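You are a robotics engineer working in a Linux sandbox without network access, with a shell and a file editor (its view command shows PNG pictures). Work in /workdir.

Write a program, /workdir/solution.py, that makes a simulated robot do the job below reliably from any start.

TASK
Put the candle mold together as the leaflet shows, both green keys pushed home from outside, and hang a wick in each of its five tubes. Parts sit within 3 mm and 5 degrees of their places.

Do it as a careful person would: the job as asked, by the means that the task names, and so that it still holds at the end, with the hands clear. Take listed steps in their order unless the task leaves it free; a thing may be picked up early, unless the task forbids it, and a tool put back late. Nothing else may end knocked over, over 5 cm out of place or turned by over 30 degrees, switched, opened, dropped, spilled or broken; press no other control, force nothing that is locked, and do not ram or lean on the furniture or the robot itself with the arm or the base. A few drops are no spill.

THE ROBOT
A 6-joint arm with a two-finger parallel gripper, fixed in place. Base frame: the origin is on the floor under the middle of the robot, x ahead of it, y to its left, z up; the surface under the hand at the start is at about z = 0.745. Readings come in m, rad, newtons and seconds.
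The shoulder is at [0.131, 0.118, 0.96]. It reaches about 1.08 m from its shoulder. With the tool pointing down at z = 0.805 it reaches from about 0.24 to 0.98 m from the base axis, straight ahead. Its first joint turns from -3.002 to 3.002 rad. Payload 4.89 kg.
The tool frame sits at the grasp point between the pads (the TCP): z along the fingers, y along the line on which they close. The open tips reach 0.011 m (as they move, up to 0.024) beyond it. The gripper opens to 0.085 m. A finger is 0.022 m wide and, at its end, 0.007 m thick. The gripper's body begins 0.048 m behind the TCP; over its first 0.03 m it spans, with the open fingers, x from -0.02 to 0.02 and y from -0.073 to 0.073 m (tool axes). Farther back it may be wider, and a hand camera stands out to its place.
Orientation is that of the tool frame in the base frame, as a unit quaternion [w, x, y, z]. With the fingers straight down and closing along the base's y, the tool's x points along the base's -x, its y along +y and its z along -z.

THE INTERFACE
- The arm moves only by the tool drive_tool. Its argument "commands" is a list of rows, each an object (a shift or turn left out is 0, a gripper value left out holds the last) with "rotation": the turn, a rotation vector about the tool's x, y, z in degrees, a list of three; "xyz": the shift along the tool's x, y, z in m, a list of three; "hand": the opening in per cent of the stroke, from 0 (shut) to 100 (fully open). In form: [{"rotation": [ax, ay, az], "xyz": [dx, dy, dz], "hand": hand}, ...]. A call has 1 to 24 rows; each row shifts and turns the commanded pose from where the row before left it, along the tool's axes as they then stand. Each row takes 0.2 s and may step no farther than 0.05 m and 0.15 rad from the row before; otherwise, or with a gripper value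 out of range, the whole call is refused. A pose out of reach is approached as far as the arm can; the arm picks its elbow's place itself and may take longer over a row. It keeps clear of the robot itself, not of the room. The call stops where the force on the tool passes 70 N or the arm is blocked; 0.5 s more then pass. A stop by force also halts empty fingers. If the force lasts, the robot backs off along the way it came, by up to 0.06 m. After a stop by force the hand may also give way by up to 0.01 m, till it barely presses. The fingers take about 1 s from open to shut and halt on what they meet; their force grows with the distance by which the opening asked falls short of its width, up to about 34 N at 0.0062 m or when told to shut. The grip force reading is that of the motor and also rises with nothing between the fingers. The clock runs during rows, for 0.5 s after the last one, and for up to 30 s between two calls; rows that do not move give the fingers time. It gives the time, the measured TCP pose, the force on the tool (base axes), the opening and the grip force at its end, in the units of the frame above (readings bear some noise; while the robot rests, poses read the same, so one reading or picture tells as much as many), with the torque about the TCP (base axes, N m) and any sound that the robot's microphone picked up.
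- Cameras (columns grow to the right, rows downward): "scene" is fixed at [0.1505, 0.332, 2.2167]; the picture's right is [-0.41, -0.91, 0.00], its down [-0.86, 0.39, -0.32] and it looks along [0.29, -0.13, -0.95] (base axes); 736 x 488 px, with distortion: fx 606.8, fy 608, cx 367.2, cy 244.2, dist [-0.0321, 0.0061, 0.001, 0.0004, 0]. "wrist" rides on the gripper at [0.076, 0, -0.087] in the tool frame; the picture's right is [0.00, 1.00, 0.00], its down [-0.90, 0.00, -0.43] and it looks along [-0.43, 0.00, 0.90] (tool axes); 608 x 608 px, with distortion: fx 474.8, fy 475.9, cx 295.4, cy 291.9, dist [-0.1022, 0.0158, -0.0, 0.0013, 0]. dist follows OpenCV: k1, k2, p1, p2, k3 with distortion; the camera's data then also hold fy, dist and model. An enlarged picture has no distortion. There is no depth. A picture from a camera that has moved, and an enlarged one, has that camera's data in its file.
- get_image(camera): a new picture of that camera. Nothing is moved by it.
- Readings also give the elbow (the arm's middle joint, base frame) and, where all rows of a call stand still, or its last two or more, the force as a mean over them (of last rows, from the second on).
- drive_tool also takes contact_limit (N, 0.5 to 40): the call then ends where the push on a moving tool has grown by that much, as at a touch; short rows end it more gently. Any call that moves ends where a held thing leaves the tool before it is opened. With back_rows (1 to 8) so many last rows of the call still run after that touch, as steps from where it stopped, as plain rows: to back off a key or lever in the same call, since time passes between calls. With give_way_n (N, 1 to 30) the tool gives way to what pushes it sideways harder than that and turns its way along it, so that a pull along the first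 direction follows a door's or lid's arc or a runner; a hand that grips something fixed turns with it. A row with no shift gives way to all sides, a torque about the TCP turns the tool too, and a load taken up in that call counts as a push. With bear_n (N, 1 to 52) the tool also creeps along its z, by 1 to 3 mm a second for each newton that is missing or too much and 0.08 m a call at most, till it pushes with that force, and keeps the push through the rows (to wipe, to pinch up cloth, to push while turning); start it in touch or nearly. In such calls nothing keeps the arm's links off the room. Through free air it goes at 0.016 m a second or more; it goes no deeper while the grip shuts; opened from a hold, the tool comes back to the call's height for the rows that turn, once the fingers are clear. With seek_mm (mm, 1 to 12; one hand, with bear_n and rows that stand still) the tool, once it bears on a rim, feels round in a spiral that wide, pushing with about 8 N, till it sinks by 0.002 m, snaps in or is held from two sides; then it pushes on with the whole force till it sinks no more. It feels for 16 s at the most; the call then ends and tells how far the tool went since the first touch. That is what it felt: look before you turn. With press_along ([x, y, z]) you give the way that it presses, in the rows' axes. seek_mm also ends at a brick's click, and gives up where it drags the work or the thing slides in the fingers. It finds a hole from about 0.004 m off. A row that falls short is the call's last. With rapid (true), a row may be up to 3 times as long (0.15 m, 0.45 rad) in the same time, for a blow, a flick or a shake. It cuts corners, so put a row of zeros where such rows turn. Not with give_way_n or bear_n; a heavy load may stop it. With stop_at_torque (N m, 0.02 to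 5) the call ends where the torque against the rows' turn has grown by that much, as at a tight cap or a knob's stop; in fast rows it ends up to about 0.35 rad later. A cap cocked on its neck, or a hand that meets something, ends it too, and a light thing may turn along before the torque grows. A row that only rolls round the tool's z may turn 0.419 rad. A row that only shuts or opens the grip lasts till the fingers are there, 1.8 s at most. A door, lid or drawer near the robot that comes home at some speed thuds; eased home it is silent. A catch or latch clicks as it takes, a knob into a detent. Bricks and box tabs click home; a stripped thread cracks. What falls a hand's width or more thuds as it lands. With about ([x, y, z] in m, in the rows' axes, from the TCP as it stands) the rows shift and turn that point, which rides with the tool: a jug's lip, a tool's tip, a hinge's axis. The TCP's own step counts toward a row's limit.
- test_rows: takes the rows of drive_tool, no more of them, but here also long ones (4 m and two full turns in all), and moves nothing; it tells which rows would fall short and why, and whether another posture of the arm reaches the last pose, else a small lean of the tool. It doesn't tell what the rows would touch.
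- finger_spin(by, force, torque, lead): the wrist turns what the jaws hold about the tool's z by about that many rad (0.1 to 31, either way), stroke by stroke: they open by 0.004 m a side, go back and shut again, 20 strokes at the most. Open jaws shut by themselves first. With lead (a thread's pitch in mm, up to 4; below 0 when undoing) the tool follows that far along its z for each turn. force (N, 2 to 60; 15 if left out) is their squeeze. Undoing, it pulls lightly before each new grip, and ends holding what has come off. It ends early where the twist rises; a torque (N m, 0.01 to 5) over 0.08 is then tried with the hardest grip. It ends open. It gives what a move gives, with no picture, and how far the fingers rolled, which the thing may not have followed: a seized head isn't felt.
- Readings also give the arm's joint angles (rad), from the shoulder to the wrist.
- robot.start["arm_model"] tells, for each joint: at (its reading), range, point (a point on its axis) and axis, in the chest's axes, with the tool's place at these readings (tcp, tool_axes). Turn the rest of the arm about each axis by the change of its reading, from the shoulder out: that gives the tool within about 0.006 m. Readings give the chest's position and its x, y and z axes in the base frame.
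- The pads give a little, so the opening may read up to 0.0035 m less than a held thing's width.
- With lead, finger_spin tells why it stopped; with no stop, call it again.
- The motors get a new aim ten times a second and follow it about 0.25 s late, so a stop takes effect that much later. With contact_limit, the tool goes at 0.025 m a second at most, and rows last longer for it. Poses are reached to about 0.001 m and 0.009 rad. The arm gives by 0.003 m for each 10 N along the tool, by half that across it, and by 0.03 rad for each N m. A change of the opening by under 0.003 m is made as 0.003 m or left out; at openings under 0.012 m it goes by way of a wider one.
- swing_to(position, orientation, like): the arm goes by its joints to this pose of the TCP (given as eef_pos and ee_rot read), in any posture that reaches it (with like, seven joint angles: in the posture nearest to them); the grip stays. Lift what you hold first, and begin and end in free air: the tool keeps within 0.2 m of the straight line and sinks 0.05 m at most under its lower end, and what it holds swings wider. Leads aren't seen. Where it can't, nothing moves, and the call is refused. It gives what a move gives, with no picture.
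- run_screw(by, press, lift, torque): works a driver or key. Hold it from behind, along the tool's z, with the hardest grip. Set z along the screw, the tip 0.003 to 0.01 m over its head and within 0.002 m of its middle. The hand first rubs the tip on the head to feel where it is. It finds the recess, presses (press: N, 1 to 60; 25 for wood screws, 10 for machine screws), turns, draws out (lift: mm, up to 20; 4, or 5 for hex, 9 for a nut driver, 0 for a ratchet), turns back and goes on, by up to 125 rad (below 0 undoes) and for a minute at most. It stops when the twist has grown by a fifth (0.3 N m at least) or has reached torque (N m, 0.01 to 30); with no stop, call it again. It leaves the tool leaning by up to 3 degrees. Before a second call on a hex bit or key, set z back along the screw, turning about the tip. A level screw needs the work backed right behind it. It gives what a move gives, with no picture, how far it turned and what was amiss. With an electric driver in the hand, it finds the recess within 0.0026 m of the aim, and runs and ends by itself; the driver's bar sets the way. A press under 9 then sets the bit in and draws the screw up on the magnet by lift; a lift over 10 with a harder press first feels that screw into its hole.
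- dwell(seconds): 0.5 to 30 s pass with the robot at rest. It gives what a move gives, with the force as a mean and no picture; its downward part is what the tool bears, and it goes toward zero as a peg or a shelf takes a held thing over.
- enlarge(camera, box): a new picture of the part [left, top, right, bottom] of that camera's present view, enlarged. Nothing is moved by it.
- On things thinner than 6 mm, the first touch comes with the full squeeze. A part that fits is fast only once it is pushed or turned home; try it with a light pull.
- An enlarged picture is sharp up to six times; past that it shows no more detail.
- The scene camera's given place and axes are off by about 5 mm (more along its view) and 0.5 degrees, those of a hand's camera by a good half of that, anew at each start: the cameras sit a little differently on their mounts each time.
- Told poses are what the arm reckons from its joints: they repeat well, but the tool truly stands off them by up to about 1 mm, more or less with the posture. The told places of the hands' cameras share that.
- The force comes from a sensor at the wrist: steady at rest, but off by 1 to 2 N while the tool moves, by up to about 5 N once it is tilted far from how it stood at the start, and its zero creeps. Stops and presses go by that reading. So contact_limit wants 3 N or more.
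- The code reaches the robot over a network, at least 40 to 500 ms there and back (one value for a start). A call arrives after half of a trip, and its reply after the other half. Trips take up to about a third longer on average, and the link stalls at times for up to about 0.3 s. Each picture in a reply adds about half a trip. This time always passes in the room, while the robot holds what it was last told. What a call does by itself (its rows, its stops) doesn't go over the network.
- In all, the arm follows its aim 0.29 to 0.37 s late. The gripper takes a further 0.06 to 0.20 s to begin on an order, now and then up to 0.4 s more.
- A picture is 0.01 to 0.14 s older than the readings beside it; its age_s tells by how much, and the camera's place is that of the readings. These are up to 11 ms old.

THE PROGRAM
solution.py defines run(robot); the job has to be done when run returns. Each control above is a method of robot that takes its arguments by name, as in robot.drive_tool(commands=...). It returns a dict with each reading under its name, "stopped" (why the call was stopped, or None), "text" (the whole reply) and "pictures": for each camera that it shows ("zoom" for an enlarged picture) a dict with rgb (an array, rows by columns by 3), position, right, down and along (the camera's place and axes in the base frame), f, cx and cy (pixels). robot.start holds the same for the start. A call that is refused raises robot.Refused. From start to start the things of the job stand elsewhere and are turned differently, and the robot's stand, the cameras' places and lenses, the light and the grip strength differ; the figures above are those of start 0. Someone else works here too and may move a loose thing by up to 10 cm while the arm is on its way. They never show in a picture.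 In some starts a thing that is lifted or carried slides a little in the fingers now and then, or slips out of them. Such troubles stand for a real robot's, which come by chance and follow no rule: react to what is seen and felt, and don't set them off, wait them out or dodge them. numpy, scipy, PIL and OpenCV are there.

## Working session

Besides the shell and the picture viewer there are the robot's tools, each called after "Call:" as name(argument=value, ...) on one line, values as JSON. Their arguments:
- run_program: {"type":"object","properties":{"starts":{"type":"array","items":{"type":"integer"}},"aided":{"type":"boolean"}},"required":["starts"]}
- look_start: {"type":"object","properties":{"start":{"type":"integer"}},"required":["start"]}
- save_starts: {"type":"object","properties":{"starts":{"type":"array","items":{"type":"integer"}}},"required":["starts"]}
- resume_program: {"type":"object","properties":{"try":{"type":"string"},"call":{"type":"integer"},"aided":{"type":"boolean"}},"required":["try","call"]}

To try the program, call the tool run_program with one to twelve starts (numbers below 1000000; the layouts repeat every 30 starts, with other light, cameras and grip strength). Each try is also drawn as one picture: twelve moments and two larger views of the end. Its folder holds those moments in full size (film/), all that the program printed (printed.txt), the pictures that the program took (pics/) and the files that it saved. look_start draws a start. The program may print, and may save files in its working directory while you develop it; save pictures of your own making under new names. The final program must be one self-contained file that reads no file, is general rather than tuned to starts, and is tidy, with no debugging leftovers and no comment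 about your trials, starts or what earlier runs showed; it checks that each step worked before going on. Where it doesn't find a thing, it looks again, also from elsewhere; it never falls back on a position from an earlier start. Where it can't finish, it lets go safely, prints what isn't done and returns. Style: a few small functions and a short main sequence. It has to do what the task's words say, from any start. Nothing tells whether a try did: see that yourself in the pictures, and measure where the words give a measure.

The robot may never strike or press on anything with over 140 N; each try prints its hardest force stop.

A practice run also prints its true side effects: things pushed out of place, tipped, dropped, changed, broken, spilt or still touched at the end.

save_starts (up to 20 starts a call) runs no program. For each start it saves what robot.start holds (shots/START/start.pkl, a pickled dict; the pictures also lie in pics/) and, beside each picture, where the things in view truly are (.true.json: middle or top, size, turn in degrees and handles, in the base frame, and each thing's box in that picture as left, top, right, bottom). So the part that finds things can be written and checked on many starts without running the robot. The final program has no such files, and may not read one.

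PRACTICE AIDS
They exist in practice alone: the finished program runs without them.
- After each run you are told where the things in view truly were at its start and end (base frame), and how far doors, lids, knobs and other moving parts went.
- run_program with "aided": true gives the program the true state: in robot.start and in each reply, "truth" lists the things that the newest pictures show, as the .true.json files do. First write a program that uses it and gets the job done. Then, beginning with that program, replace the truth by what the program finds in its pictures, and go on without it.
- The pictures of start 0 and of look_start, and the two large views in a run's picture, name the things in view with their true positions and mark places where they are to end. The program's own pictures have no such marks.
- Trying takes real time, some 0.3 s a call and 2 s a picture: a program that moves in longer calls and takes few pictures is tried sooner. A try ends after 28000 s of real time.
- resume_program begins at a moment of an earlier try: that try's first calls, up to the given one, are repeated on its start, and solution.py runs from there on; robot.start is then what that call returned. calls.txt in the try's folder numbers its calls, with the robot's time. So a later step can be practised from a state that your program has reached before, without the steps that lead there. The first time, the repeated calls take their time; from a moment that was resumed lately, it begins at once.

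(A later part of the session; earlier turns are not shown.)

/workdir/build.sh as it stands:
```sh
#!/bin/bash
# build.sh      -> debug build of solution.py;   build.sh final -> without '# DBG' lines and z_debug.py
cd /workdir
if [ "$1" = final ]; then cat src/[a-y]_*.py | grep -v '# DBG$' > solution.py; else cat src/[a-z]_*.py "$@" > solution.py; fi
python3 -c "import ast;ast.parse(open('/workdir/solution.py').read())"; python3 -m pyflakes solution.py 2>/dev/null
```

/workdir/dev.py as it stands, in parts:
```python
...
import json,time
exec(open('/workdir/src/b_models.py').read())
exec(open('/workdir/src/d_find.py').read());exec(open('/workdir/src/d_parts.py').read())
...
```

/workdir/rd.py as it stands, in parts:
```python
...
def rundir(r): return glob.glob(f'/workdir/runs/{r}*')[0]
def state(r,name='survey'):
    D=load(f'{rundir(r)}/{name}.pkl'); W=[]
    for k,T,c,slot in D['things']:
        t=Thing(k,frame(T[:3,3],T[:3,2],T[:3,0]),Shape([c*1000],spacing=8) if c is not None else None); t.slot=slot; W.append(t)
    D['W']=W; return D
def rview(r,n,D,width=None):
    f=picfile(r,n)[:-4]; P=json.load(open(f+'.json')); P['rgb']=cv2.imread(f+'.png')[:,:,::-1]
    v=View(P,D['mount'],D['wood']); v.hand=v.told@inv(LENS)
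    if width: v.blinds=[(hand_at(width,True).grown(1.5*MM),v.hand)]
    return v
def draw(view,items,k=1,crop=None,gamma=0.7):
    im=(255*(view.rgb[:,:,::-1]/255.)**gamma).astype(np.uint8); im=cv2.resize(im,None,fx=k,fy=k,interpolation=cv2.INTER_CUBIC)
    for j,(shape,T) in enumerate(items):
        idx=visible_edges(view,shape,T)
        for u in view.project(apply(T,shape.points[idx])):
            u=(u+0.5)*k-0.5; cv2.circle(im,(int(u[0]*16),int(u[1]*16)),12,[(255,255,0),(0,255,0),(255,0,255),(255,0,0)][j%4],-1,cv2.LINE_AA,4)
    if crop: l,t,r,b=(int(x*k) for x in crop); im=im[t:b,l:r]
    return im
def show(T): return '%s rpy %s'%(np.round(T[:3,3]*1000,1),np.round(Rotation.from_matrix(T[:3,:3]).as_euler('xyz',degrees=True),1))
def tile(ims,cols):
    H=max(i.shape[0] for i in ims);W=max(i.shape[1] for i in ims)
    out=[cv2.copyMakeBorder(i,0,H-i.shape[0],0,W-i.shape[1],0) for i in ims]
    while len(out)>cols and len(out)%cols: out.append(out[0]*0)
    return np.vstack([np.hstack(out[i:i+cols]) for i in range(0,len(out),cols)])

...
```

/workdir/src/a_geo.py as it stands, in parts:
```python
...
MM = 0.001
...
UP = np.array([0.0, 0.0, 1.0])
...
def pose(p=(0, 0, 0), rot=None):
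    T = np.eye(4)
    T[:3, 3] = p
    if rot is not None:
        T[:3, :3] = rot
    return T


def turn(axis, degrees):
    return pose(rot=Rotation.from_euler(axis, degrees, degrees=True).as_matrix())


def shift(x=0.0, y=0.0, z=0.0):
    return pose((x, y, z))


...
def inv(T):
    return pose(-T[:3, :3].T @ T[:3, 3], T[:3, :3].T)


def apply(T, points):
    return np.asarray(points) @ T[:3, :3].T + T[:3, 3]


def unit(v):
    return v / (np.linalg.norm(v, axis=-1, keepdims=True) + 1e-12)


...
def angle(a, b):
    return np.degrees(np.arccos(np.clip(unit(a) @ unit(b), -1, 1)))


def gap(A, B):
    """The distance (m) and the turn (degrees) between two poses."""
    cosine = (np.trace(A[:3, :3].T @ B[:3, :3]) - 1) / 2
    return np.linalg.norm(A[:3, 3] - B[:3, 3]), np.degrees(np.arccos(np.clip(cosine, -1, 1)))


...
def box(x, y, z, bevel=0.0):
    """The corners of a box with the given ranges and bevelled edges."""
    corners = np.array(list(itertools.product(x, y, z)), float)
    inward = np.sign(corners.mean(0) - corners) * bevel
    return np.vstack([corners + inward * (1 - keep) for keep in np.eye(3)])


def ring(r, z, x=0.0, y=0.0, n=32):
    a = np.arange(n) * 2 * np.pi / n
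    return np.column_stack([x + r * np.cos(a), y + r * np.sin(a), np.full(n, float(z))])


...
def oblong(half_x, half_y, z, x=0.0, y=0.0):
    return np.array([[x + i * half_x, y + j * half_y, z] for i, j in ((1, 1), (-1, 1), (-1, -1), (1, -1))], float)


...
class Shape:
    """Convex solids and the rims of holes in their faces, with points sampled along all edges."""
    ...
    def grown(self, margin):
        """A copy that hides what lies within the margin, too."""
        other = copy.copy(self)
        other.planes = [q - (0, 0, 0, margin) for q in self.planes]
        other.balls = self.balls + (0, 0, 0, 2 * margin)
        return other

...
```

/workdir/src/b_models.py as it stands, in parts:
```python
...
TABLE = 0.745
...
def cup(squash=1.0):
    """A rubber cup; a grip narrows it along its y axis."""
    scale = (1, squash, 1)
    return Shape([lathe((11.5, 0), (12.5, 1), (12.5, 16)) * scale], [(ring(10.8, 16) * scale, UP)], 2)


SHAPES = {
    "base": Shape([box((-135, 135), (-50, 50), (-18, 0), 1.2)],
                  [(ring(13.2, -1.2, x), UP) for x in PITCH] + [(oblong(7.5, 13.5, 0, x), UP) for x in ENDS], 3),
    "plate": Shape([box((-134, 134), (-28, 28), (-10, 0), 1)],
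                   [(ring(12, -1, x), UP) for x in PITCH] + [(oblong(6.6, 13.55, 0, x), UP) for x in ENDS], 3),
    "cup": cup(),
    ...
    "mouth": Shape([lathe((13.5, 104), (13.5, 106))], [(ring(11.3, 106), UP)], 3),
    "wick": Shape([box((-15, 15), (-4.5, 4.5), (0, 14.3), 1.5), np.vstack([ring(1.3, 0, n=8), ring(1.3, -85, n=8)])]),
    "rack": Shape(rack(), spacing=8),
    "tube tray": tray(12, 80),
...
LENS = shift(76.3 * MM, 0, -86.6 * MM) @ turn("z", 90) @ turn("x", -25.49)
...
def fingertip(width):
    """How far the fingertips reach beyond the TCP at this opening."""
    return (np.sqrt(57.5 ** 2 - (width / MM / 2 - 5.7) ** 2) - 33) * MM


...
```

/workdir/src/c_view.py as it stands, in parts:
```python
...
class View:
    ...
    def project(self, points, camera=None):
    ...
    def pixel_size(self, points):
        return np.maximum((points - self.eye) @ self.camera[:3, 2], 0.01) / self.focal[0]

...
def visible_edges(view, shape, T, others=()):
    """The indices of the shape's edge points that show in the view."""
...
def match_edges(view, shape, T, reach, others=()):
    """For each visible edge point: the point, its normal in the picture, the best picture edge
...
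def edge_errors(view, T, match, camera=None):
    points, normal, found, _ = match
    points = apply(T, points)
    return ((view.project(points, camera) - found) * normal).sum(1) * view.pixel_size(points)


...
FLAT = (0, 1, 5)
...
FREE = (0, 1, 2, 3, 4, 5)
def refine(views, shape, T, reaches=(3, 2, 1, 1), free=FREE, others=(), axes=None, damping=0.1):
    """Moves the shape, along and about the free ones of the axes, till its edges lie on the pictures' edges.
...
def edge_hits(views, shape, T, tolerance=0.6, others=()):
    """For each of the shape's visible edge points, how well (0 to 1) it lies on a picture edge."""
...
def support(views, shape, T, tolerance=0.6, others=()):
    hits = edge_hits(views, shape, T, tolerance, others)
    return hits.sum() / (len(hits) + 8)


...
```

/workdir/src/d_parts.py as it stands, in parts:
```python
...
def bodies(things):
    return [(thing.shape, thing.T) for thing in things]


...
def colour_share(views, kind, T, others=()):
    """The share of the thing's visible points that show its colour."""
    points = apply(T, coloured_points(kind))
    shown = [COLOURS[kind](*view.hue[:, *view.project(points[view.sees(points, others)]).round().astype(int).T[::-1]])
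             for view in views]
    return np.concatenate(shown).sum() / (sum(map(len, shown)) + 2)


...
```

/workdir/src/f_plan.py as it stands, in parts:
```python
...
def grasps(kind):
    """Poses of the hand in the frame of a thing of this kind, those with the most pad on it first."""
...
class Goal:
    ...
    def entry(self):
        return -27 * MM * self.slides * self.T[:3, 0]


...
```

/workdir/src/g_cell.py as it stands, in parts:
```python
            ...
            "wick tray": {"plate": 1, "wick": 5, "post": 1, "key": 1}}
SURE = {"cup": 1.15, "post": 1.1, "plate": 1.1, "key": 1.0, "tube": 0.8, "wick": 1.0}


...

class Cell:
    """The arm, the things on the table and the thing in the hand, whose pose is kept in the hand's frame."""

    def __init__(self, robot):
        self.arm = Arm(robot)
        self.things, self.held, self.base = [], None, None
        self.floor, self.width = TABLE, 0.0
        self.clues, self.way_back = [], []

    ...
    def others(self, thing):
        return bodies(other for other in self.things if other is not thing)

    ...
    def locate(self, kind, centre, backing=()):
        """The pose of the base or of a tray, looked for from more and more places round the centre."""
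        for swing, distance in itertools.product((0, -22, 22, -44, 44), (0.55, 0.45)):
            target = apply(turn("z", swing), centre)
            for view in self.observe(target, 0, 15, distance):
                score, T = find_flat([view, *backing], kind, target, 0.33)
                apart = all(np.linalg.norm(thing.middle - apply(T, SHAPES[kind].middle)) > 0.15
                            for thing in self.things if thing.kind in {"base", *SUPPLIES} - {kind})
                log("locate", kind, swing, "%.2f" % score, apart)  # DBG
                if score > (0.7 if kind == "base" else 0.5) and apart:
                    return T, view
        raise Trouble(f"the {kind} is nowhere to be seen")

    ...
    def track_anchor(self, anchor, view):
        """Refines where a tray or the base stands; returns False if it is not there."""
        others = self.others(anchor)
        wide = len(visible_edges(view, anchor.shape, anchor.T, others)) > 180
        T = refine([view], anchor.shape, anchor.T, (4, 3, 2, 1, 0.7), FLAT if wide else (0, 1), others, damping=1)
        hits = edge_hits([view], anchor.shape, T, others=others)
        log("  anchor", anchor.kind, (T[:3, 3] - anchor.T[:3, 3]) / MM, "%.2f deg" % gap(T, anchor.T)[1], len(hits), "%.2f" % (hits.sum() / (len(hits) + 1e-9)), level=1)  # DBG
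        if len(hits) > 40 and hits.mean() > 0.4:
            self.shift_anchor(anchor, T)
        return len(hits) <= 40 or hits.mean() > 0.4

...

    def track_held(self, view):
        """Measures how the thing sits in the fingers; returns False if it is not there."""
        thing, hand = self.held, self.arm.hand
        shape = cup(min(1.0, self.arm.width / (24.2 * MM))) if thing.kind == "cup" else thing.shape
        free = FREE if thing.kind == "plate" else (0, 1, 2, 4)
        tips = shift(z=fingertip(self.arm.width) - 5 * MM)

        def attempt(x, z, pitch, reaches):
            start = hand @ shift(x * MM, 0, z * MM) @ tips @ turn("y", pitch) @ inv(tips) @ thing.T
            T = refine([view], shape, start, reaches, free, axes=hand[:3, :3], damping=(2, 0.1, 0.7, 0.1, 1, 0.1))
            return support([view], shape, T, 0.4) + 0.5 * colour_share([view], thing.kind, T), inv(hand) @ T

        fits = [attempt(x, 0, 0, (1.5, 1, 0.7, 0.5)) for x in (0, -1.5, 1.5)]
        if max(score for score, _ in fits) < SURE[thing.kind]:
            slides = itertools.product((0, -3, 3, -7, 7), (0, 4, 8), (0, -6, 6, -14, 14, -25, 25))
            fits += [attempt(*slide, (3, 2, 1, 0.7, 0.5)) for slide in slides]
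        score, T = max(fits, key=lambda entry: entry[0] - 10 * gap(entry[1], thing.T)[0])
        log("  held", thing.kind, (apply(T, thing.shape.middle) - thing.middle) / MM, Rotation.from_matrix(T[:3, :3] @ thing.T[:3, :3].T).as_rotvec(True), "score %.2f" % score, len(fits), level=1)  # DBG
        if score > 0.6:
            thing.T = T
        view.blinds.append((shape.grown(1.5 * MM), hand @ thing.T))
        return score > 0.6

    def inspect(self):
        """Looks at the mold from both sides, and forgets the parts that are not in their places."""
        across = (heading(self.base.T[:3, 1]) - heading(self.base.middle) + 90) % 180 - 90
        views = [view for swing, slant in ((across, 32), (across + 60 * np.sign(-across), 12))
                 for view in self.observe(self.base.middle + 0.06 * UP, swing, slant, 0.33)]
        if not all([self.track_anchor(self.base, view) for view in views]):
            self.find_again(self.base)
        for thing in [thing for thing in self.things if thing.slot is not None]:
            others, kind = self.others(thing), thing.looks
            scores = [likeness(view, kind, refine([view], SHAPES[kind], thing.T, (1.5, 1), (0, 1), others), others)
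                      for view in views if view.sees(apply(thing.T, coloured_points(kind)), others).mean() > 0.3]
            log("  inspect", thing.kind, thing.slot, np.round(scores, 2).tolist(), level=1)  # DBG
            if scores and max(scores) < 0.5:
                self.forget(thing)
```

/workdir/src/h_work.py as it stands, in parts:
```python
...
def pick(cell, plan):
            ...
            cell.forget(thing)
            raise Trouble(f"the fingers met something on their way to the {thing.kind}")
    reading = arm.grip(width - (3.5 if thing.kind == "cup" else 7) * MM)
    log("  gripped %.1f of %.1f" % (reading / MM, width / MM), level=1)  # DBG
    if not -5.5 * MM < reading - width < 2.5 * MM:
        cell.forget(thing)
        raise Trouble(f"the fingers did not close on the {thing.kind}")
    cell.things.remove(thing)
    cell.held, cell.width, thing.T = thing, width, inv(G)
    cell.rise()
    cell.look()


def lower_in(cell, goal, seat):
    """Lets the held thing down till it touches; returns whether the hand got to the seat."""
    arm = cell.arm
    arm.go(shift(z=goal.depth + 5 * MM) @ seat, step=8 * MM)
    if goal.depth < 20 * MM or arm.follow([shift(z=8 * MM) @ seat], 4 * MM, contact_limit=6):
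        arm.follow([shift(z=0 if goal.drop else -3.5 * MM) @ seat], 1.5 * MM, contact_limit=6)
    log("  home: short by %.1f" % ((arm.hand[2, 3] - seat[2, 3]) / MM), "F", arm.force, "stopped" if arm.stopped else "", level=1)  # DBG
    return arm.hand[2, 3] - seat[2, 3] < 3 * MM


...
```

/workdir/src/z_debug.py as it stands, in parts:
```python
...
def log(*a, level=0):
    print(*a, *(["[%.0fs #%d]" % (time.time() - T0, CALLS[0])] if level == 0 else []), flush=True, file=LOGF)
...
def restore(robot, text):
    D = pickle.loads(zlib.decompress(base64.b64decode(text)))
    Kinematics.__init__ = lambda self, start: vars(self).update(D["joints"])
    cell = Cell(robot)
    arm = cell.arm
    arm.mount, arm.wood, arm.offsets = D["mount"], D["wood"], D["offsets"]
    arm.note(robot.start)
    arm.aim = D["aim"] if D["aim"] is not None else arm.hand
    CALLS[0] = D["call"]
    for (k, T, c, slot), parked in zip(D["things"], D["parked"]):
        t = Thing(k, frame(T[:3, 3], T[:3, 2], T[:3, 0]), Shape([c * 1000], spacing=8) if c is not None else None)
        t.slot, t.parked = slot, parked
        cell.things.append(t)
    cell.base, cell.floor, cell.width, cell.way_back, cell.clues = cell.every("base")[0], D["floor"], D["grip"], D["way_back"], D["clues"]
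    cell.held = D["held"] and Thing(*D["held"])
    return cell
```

```bash
cd /workdir && cat > x2.py <<'E'
exec(open('/workdir/rd.py').read())
import re
D=state('014','trouble0'); W=D['W']
ims=[]
for n in (193,195,197,214,289,293):
    v=rview('014',n+265,D,0.0087)
    T=D['held'][1]
    if n>280:
        T=inv([g for g in grasps('wick') if np.allclose(apply(g.G,(0,0,fingertip(g.width)))/MM,(4.1,0,6.9),atol=0.06) and 29<angle(g.G[:3,2],-UP)<31][0].G)
    else: T=inv(pose((0,0,0.0035+fingertip(0.009)))@turn('x',180))
    ims.append(draw(v,[(SHAPES['wick'],v.hand@T)],1.5,(215,0,375,470)))
cv2.imwrite('v/a.png',tile(ims,6))
E
python3 x2.py
```

```text
(no output)
```

View /workdir/v/a.png

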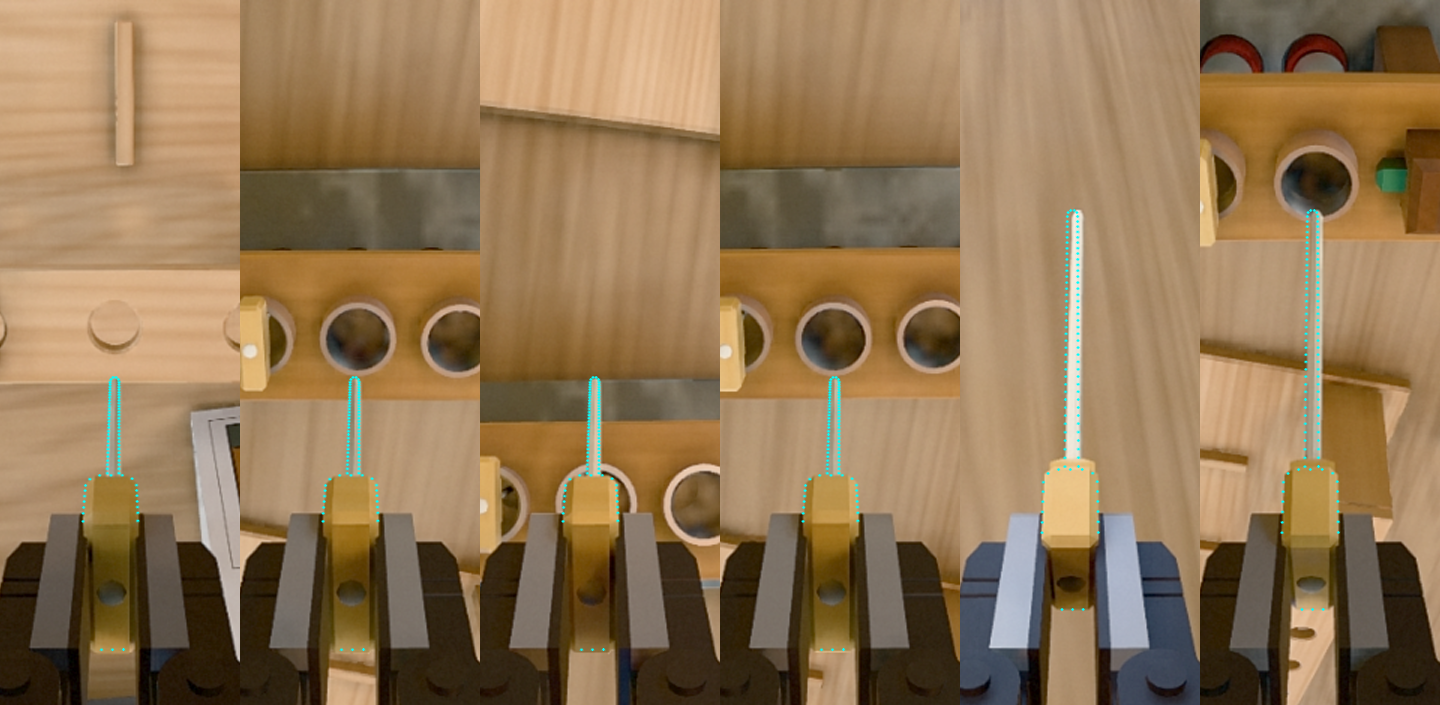

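```bash
cd /workdir && cat > x2.py <<'E'
exec(open('/workdir/rd.py').read())
D=state('014','s279'); W=D['W']
w=[t for t in W if t.kind=='wick' and t.loose][0]
calls=[int(l.split()[0]) for l in open(rundir('014')+'/calls.txt') if 'get_image' in l]
ns=[c for c in calls if 252+265<c<=260+265]+[283+265,285+265]
vs=[rview('014',n,D) for n in ns]
T=refine(vs,w.shape,w.T,(2,1,0.7)); print(show(T),support(vs,w.shape,T))
ims=[]
for v in vs[-4:]:
    p=apply(T,(0,0,0.002)); u=v.project(p[None])[0].astype(int); r=int(0.026/v.pixel_size(p))
    ims.append(draw(v,[(w.shape,T)],175/r,(u[0]-r,u[1]-r,u[0]+r,u[1]+r)))
for n,c in ((289,(250,290,340,420)),(293,(250,290,340,420)),(197,(250,300,340,445))):
    ims.append(draw(rview('014',n+265,D),[],2.6,c))
v=rview('014',203+265,D); ims.append(draw(v,[],2.6,(230,200,360,345)))
cv2.imwrite('v/a.png',tile(ims,4))
E
python3 x2.py; cat v/t6.txt | tail -n +6
```

```text
[352.8 369.1 760.3] rpy [ -2.2  80.6 126.9] 0.916712
4 167s: cup 0.1, cup 0.1 (28s), cup 0.2 (27s), cup 0.5 (29s), cup~>stand 1.0 s45, cup 0.1, post~ 1.1 s45, post~ 0.9 s45, plate 0.8 w2, key 0.3, key>stand 0.1 (47s), key 0.4, tube 0.1, tube 0.1, tube 0.1, tube 0.1, tube 0.1, wick 0.0, wick 0.1, wick 0.1, wick 0.1, wick 0.1
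```

View /workdir/v/a.png

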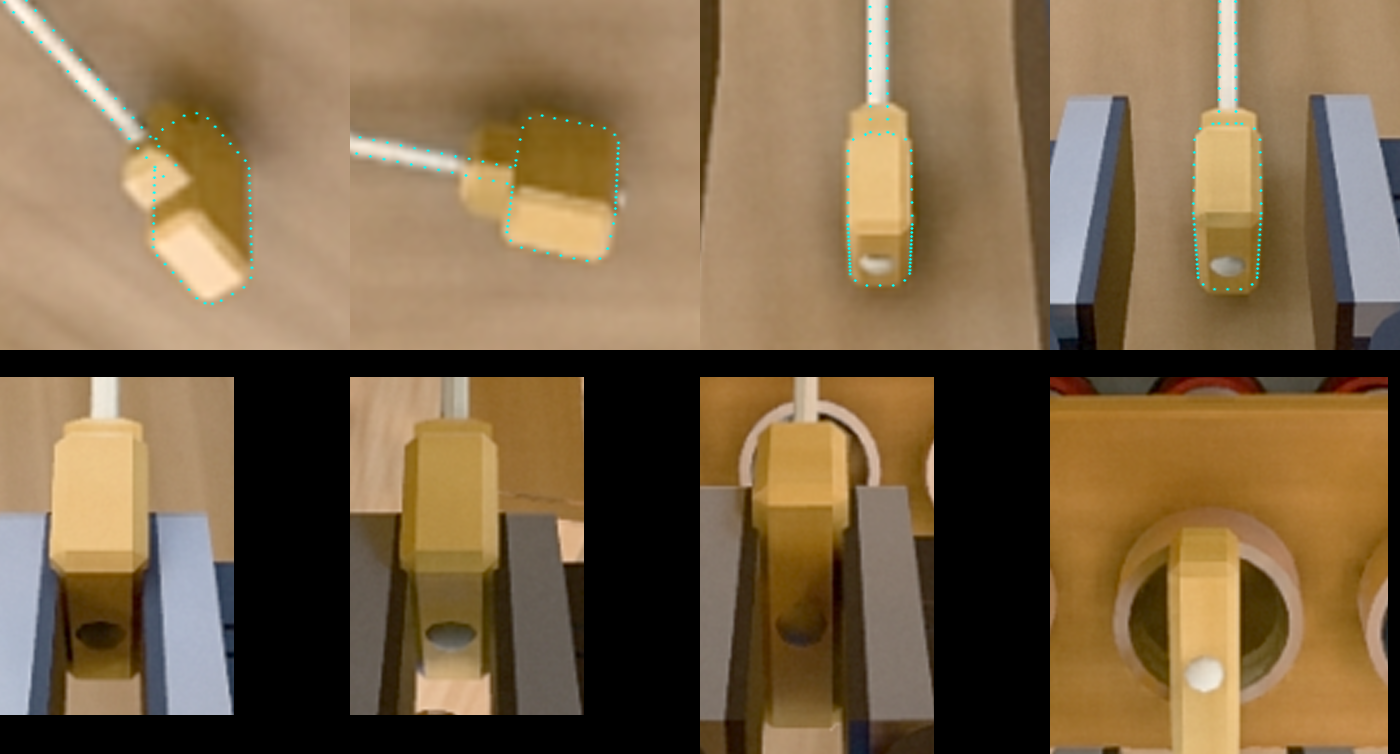

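```bash
cd /workdir && cat > x2.py <<'E'
exec(open('/workdir/rd.py').read())
D=state('014','s279'); W=D['W']
w=[t for t in W if t.kind=='wick' and t.loose][0]
calls=[int(l.split()[0]) for l in open(rundir('014')+'/calls.txt') if 'get_image' in l]
ns=[c for c in calls if 252+265<c<=260+265]+[283+265,285+265]
vs=[rview('014',n,D) for n in ns]
def mk(a=8,b=4,h=7,c=1.5,L=85,H=14.3,X=15,B=1.5,r=1.3):
    plug=np.vstack([oblong(a,b,0),oblong(a,b,c-h),oblong(a-c,b-min(c,1.5),-h)])
    return Shape([box((-X,X),(-4.5,4.5),(0,H),B),plug,np.vstack([ring(r,0,n=8),ring(r,-L,n=8)])],[(ring(2.3,H,n=12),UP)],1)
def sc(**k):
    s=mk(**k); T=refine(vs,s,w.T,(1.5,1,0.7)); e=[]
    for v in vs:
        m=match_edges(v,s,T,1.5*MM); e+=list(np.minimum(np.abs(edge_errors(v,T,m))/MM,0.8))
    return np.mean(e),T
P=dict(a=8,b=4,h=7,c=1.5,L=85,H=14.3,X=15,B=1.5,r=1.3)
for it in range(2):
  for k,ds in dict(a=(-2,-1,0,1,2),h=(-1,0,1),b=(-.5,0,.5),c=(-1,0,1,2),L=(-1,0,1),H=(-.3,0,.3),X=(-.5,0,.5),B=(-.5,0,.5),r=(-.2,0,.2)).items():
    rs=[sc(**{**P,k:P[k]+d})[0] for d in ds]; P[k]+=ds[int(np.argmin(rs))]
print(P); e,T=sc(**P); print(e); s=mk(**P)
ims=[]
for v in vs[-6:]:
    p=apply(T,(0,0,0.002)); u=v.project(p[None])[0].astype(int); r=int(0.022/v.pixel_size(p))
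    ims.append(draw(v,[(s,T)],115/r,(u[0]-r,u[1]-r,u[0]+r,u[1]+r)))
cv2.imwrite('v/a.png',tile(ims,6))
E
OMP_NUM_THREADS=1 python3 x2.py
```

```text
{'a': 7, 'b': 4, 'h': 7, 'c': 1.5, 'L': 85, 'H': 14.600000000000001, 'X': 15, 'B': 1.5, 'r': 1.3}
0.21155493664747782
```

View /workdir/v/a.png

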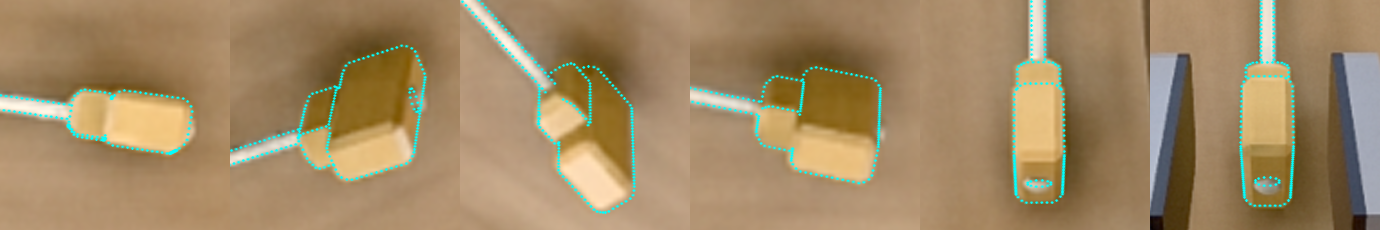

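```bash
cd /workdir && python3 - <<'E'
def sub(f,a,b,n=1):
    s=open(f).read(); assert s.count(a)>=1,(f,a); open(f,'w').write(s.replace(a,b) if n==0 else s.replace(a,b,n))
sub('src/b_models.py','''    "wick": Shape([box((-15, 15), (-4.5, 4.5), (0, 14.3), 1.5), np.vstack([ring(1.3, 0, n=8), ring(1.3, -85, n=8)])]),
''','''    "wick": Shape([box((-15, 15), (-4.5, 4.5), (0, 14.3), 1.5), box((-7, 7), (-4, 4), (-7, 2), 1.5),
                   np.vstack([ring(1.3, 0, n=12), ring(1.3, -85, n=12)])], [(ring(2.3, 14.8, n=12), UP)], 1.5),
''')
g='src/g_cell.py'
s=open(g).read()
a=s.index('    def track_held'); b=s.index('    def inspect')
s=s[:a]+'''    def track_held(self, view):
        """Measures how the thing sits in the fingers; returns False if it is not there."""
        thing, hand = self.held, self.arm.hand
        shape = cup(min(1.0, self.arm.width / (24.2 * MM))) if thing.kind == "cup" else thing.shape
        score, T = fit_held(view, thing.kind, shape, hand, self.taken, fingertip(self.arm.width))
        log("  held", thing.kind, (apply(T, thing.shape.middle) - apply(self.taken, thing.shape.middle)) / MM, Rotation.from_matrix(T[:3, :3] @ self.taken[:3, :3].T).as_rotvec(True), "score %.2f" % score, level=1)  # DBG
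        if score > 0.6:
            distance, rotation = gap(T, self.taken)
            thing.T, self.taken = T, T if distance > 2.5 * MM or rotation > 3 else self.taken
        view.blinds.append((shape.grown(1.5 * MM), hand @ thing.T))
        return score > 0.6

'''+s[b:]
s=s.replace('''SURE = {"cup": 1.15, "post": 1.1, "plate": 1.1, "key": 1.0, "tube": 0.8, "wick": 1.0}
''','')
s=s.replace('''class Cell:''','''def fit_held(view, kind, shape, hand, taken, tip):
    """The score and the pose, in the hand's frame, of a thing that may have slid from where it was taken."""
    free = FREE if kind == "plate" else (0, 1, 2, 4)
    pads = shift(z=tip - 5 * MM)

    def attempt(x, z, pitch, reaches):
        start = hand @ shift(x * MM, 0, z * MM) @ pads @ turn("y", pitch) @ inv(pads) @ taken
        T = refine([view], shape, start, reaches, free, axes=hand[:3, :3], damping=(2, 0.1, 0.7, 0.1, 1, 0.1))
        match = match_edges(view, shape, T, 1.5 * MM)
        weight = 0.15 + match[1][:, 1] ** 2
        hits = (np.abs(edge_errors(view, T, match)) < 0.55 * MM) * (match[3] / 4).clip(0, 1)
        distance, rotation = gap(inv(hand) @ T @ inv(taken) @ pads, pads)
        score = (hits * weight).sum() / (weight.sum() + 2) + 0.5 * colour_share([view], kind, T)
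        return score - 15 * distance - 0.008 * rotation, score, inv(hand) @ T

    fits = [attempt(0, z, 0, (1.5, 1, 0.7, 0.5)) for z in (0, -2, 2, 4)]
    if max(merit for merit, _, _ in fits) < (0.8 if kind == "tube" else 1.2):
        slides = itertools.product((0, -3, 3, -7, 7), (0, 4, 8), (0, -5, 5, -11, 11, -20, 20))
        fits += [attempt(*slide, (3, 2, 1, 0.7, 0.5)) for slide in slides]
    return max(fits, key=lambda entry: entry[0])[1:]


class Cell:''')
s=s.replace("self.floor, self.width = TABLE, 0.0","self.floor, self.width, self.taken = TABLE, 0.0, np.eye(4)")
open(g,'w').write(s)
h='src/h_work.py'
sub(h,'cell.held, cell.width, thing.T = thing, width, inv(G)','cell.held, cell.width, cell.taken, thing.T = thing, width, inv(G), inv(G)')
sub(h,'0 if goal.drop else -3.5 * MM','0 if goal.drop else -5 * MM')
sub(h,'return arm.hand[2, 3] - seat[2, 3] < 3 * MM','return abs(arm.hand[2, 3] - seat[2, 3]) < 4.3 * MM')
sub('src/z_debug.py','    return cell','    cell.taken = D["held"] and D["held"][1]\n    return cell')
E
cat > t7.py <<'E'
# in-hand tracker test on recorded looks: t7.py RUN:offset kinds
exec(open('/workdir/rd.py').read())
import re
def cases(run,off):
    D=state(run,'end'); out=[]; cur=None
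    for l in open(rundir(run)+'/log.txt'):
        m=re.match(r'plan (\w+) .*tip \[(.*?)\] slant (\d+)',l)
        if m: cur=dict(kind=m[1],tip=np.array(m[2].split(),float),slant=float(m[3]),looks=[]); out.append(cur)
        if cur is None: continue
        m=re.match(r'  gripped ([\d.]+)',l)
        if m: cur['w']=float(m[1])*MM
        m=re.match(r' +look #(\d+)',l)
        if m: n=int(m[1])+off
        if l.startswith('  held'): cur['looks'].append(n)
    return D,[c for c in out if c['looks']]
rng=np.random.default_rng(1)
for arg in sys.argv[2:]:
  run,off=arg.split(':'); D,cs=cases(run,int(off))
  for c in cs:
    kind=c['kind']
    if kind not in sys.argv[1]: continue
    shape=cup(min(1,c['w']/0.0242)) if kind=='cup' else SHAPES[kind]
    vs=[rview(run,n,D,c['w']) for n in c['looks'][:3]]
    gs=[g for g in grasps(kind) if np.allclose(apply(g.G,(0,0,fingertip(g.width)))/MM,c['tip'],atol=0.06) and abs(angle(g.G[:3,2],-UP)-c['slant'])<0.6]
    T0=max((inv(g.G) for g in gs),key=lambda T:edge_hits(vs[:1],shape,vs[0].hand@T,1.5).sum()); tip=fingertip(c['w']); pads=shift(z=tip-5*MM)
    def err(T,T0): 
        M=inv(pads)@T@inv(T0)@pads; return '%4.1f %4.1f %3.0f'%(M[0,3]/MM,M[2,3]/MM,np.degrees(cv2.Rodrigues(M[:3,:3])[0][1,0]))
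    row=[]; t0=time.time()
    for v in vs:
        s,T=fit_held(v,kind,shape,v.hand,T0,tip); row.append('%.2f %s'%(s,err(T,T0)))
    row2=[]
    for v,(x,z,p) in zip(vs+vs[:1],((0,3,0),(0,7,0),(1,2,8),(0,0,-15))):
        s,T1=fit_held(v,kind,shape,v.hand,pads@inv(shift(x*MM,0,z*MM)@turn('y',p))@inv(pads)@T0,tip); row2.append(err(T1,T0))
    print('%-5s s%2.0f'%(kind,c['slant']),' | '.join(row),' || ',' | '.join(row2),'%.0fs'%(time.time()-t0),flush=True)
E
export OMP_NUM_THREADS=1 OPENBLAS_NUM_THREADS=1; python3 t7.py wick,tube,key 014:265; python3 t7.py cup,post,plate 011:-1
```

```text
key   s 0 1.31  0.3  0.6   1 | 1.42  0.3  0.6   1 | 1.44  0.8 -0.1   1  ||   0.4  0.5   1 |  0.7 -0.4  -1 |  0.4 -1.3  -6 |  0.1  1.5   4 3s
tube  s 0 0.90 -0.2 -0.8   0 | 0.89 -0.1 -0.9  -0 | 0.89 -0.1 -0.9   0  ||   0.0 -1.1  -0 |  0.2 -1.3  -0 | -0.0 -1.0   0 | -0.5 -0.4   0 3s
tube  s15 0.93 -0.9  0.1   1 | 0.91 -1.1  0.4   1 | 0.91 -1.1  0.4   1  ||  -1.0  0.2   1 | -1.2  0.5   1 | -1.0  0.3   1 | -1.0  0.3   1 6s
tube  s15 0.90  0.2 -1.0  -0 | 0.91  0.1 -0.8  -0 | 0.86  0.4 -1.1  -0  ||   0.3 -1.1  -0 | -0.1 -0.5  -0 |  0.2 -0.9  -0 |  0.8 -1.6  -0 6s
tube  s15 0.93  0.6 -0.3  -0 | 0.87  0.7 -0.5  -0 | 0.89  0.6 -0.3  -0  ||   0.7 -0.5  -0 |  0.6 -0.4  -0 |  0.8 -0.6  -0 |  0.5 -0.3  -0 4s
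tube  s 0 0.86  0.5 -0.1   0 | 0.87  0.6 -0.2   0 | 0.87  0.6 -0.2   0  ||   0.7 -0.4  -0 |  1.0 -0.7  -0 |  0.8 -0.4   0 |  0.5 -0.1   0 4s
wick  s 0 1.34  0.4 -0.8  -0 | 1.14  0.9 -1.5  -1 | 1.04  0.4 -0.8  -0  ||   0.6 -1.1  -0 |  1.8 -2.7   1 |  1.4 -2.0  -1 |  0.0  0.1  -5 8s
wick  s 0 1.31  0.9 -0.5  -0 | 1.14  1.6 -1.6   1 | 1.08  1.0 -0.5  -0  ||   1.0 -0.6  -1 |  2.2 -2.6   1 |  1.5 -1.3  -1 |  1.3 -0.0  14 9s
wick  s 0 1.29  0.4 -1.3  -0 | 1.18  0.5 -1.2  -0 | 1.02  0.4 -1.2  -0  ||   0.9 -2.1  -1 |  0.4 -1.1  -0 |  1.1 -2.4  -0 |  0.7 -0.3  14 8s
wick  s 0 1.28  0.5 -1.2  -1 | 1.17  0.0 -0.2   1 | 1.13  0.9 -1.6  -1  ||   0.7 -1.5  -1 |  1.5 -2.8   1 |  0.7 -1.2  -1 |  1.8 -1.9  14 8s
wick  s 0 1.34  0.7 -1.5  -0 | 1.12  1.0 -1.7  -0 | 1.06  0.9 -1.6  -0  ||   1.2 -2.2  -0 |  1.3 -2.4  -0 |  1.3 -2.2  -0 |  0.4  0.4  10 8s
wick  s30 1.06  0.8 -0.8  -1 | 1.06  1.2 -1.4  -1 | 1.11 -0.3  0.8  -0  ||   1.6 -2.0  -1 |  5.2 -7.3  -3 |  1.8 -2.4  -1 |  4.2  5.7  26 13s
cup   s 0 1.33 -0.5  0.9  -0 | 1.26 -0.5  1.0  -0 | 1.34 -0.3  0.7  -0  ||  -0.6  1.1  -0 | -1.0  1.7  -0 | -1.0  1.7  -1 | -0.4  0.8  -0 3s
cup   s 0 1.35 -0.6  0.7  -1 | 1.33 -0.6  0.7  -1 | 1.33 -0.2  0.1  -1  ||  -0.2  0.0  -0 | -0.7  0.9  -1 | -0.8  1.0  -1 | -0.8  1.0  -1 3s
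cup   s15 1.36 -0.7 -0.2   0 | 1.22 -0.9  0.0   1 | 1.34 -0.9  0.1   0  ||  -0.6 -0.4   1 | -1.9  1.6  -0 | -1.2  0.5  -0 | -1.6  1.1  -0 3s
cup   s 0 1.34 -0.1  1.4  -0 | 1.21  0.2  1.1  -0 | 1.24 -0.0  1.3  -1  ||  -0.4  1.9  -1 | -0.1  1.5  -0 |  0.1  1.2  -1 |  0.2  1.0  -0 6s
cup   s 0 1.32 -1.9  0.7  10 | 1.34 -1.2 -0.2  11 | 1.40 -2.0  0.8  10  ||  -1.7  0.4  10 | -1.0 -0.6  11 | -1.2 -0.2  11 | -0.5 -1.2  11 9s
cup   s15 0.39 -0.1 -0.5  -3  ||  -3.9 -3.2   3 |  0.3 -7.3  -2 4s
cup   s15 1.26 -2.8  3.1  -0 | 1.26 -2.0  1.9  -0 | 1.28 -2.0  2.0   0  ||  -2.8  3.1  -0 | -2.3  2.4  -0 | -1.9  1.8  -0 | -2.8  3.1  -0 10s
post  s 0 1.44  0.3 -0.1   1 | 1.38  0.1 -0.2   0 | 1.35 -0.0 -0.3   1  ||   0.3 -0.1   1 |  0.3 -0.5   0 |  0.1 -0.2   0 | -0.1 -0.2   1 6s
post  s 0 1.40  1.0  0.9   0 | 1.26  0.5  1.6   1 | 1.33  0.8  1.1   0  ||   0.9  1.0   0 |  1.5  0.3   0 |  1.1  0.8   0 |  0.9  1.0   0 6s
plate s12 1.26  0.3 -1.2   0 | 1.26 -0.8 -0.3   0 | 1.29 -0.8 -0.2   0  ||   0.3 -1.3   0 | -0.7 -0.4   0 | -0.7  0.1  -0 |  0.5 -1.5   1 8s
```

```bash
cd /workdir && cat > x2.py <<'E'
exec(open('/workdir/rd.py').read())
D=state('014','s134'); W=D['W']; base=W[0]
calls=[int(l.split()[0]) for l in open(rundir('014')+'/calls.txt') if 'get_image' in l]
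ns=[c for c in calls if 134+265<c<=140+265]; ims=[]
for n in ns:
    v=rview('014',n,D,0.035); oth=bodies(W[1:])
    T=refine([v],base.shape,base.T,(4,3,2,1,0.7),FLAT,oth,damping=1)
    im=draw(v,[],1.0)
    idx=visible_edges(v,base.shape,T,oth); h=edge_hits([v],base.shape,T,others=oth)
    for u,x in zip(v.project(apply(T,base.shape.points[idx])),h): cv2.circle(im,tuple(int(a) for a in u.round()),1,(0,255,0) if x>0.4 else (0,0,255),-1)
    ims.append(im[60:560,60:540]); print(n,len(h),h.mean(),show(inv(base.T)@T), edge_hits([v],base.shape,T,1.2,others=oth).mean())
cv2.imwrite('v/a.png',tile(ims,3))
E
OMP_NUM_THREADS=1 python3 x2.py; tail -n +7 v/t6.txt
```

```text
401 199 0.7839196 [-0.7 -0.7  0. ] rpy [ 0.   0.  -0.1] 0.959799
403 166 0.4759036 [-0.7  1.6  0. ] rpy [ 0.   0.  -0.3] 0.4813463
405 235 0.9787234 [-1.3 -0.4  0. ] rpy [ 0.  0. -0.] 0.9787234
5 112s: cup 0.1, cup 0.4 (16s), cup 0.3 (14s), cup 0.1, cup 0.6 (12s), post -0.0, post 0.0, plate 0.8 w2, key 0.3, key 0.4, tube 0.1, tube 0.4 (17s), tube 0.4, tube 0.3, tube 0.3, wick 0.1, wick 0.2, wick 0.1, wick 0.2, wick 0.2
8 61s: cup 0.3, cup 0.5, cup 0.4, cup 0.4, post>stand -0.0, cup~>stand 0.8 s45, cup 0.1, post -0.0, post 0.0, plate 0.8 w2, key 0.3 (10s), key 0.5, tube 0.2, tube 0.2, tube 0.1, tube 0.1, tube 0.1, wick 0.2, wick 0.2, wick 0.1, wick 0.1, wick 0.1
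```

View /workdir/v/a.png

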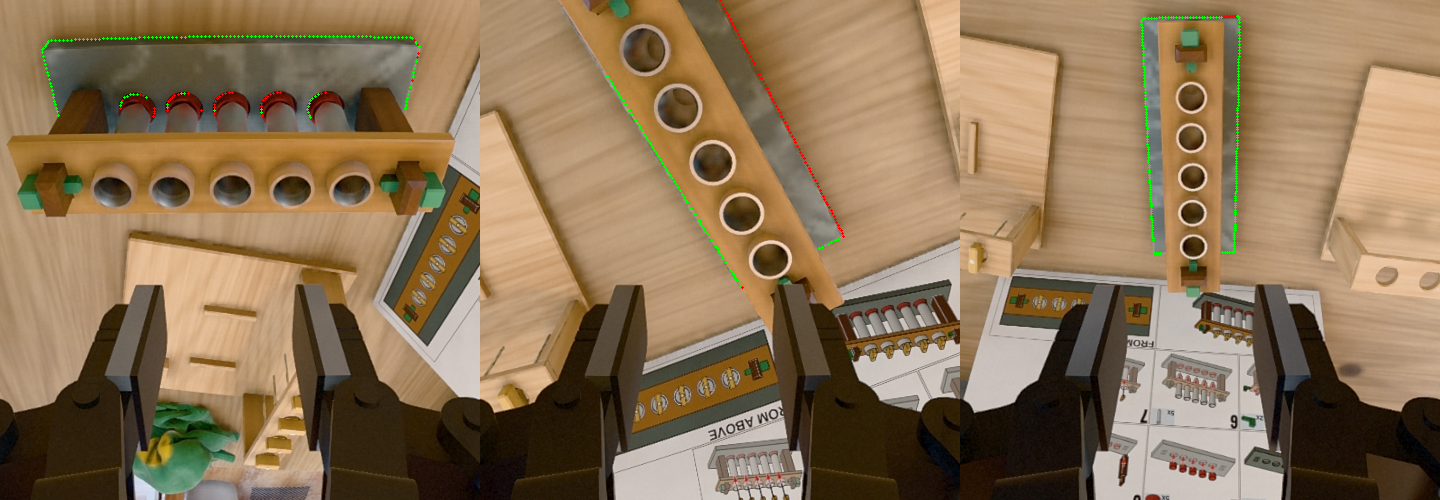

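```bash
cd /workdir && python3 - <<'E'
def sub(f,a,b,n=1):
    s=open(f).read(); assert s.count(a)>=1,(f,a); open(f,'w').write(s.replace(a,b) if n==0 else s.replace(a,b,n))
g='src/g_cell.py'
sub(g,'''        others = self.others(anchor)
        wide''','''        others = [(shape.grown(3 * MM), T) for shape, T in self.others(anchor)]
        wide''')
sub(g,'if score > (0.7 if kind == "base" else 0.5) and apart:','if score > (0.5 if self.base else 0.7) and apart:')
sub(g,'''    return max(fits, key=lambda entry: entry[0])[1:]
''','''    _, score, T = max(fits, key=lambda entry: entry[0])
    ray, slide = unit(pads[:3, 3] - LENS[:3, 3]), (T @ inv(taken) @ pads - pads)[:3, 3]
    return score, pose(-np.clip(slide @ ray, -1.5 * MM, 1.5 * MM) * ray) @ T
''')
sub(g,'''that may have slid from where it was taken."""''','''that may have slid from where it was taken.
    One picture tells little about its distance, so a small change of that is not believed."""''')
E
./build.sh
```

```text
(no output)
```

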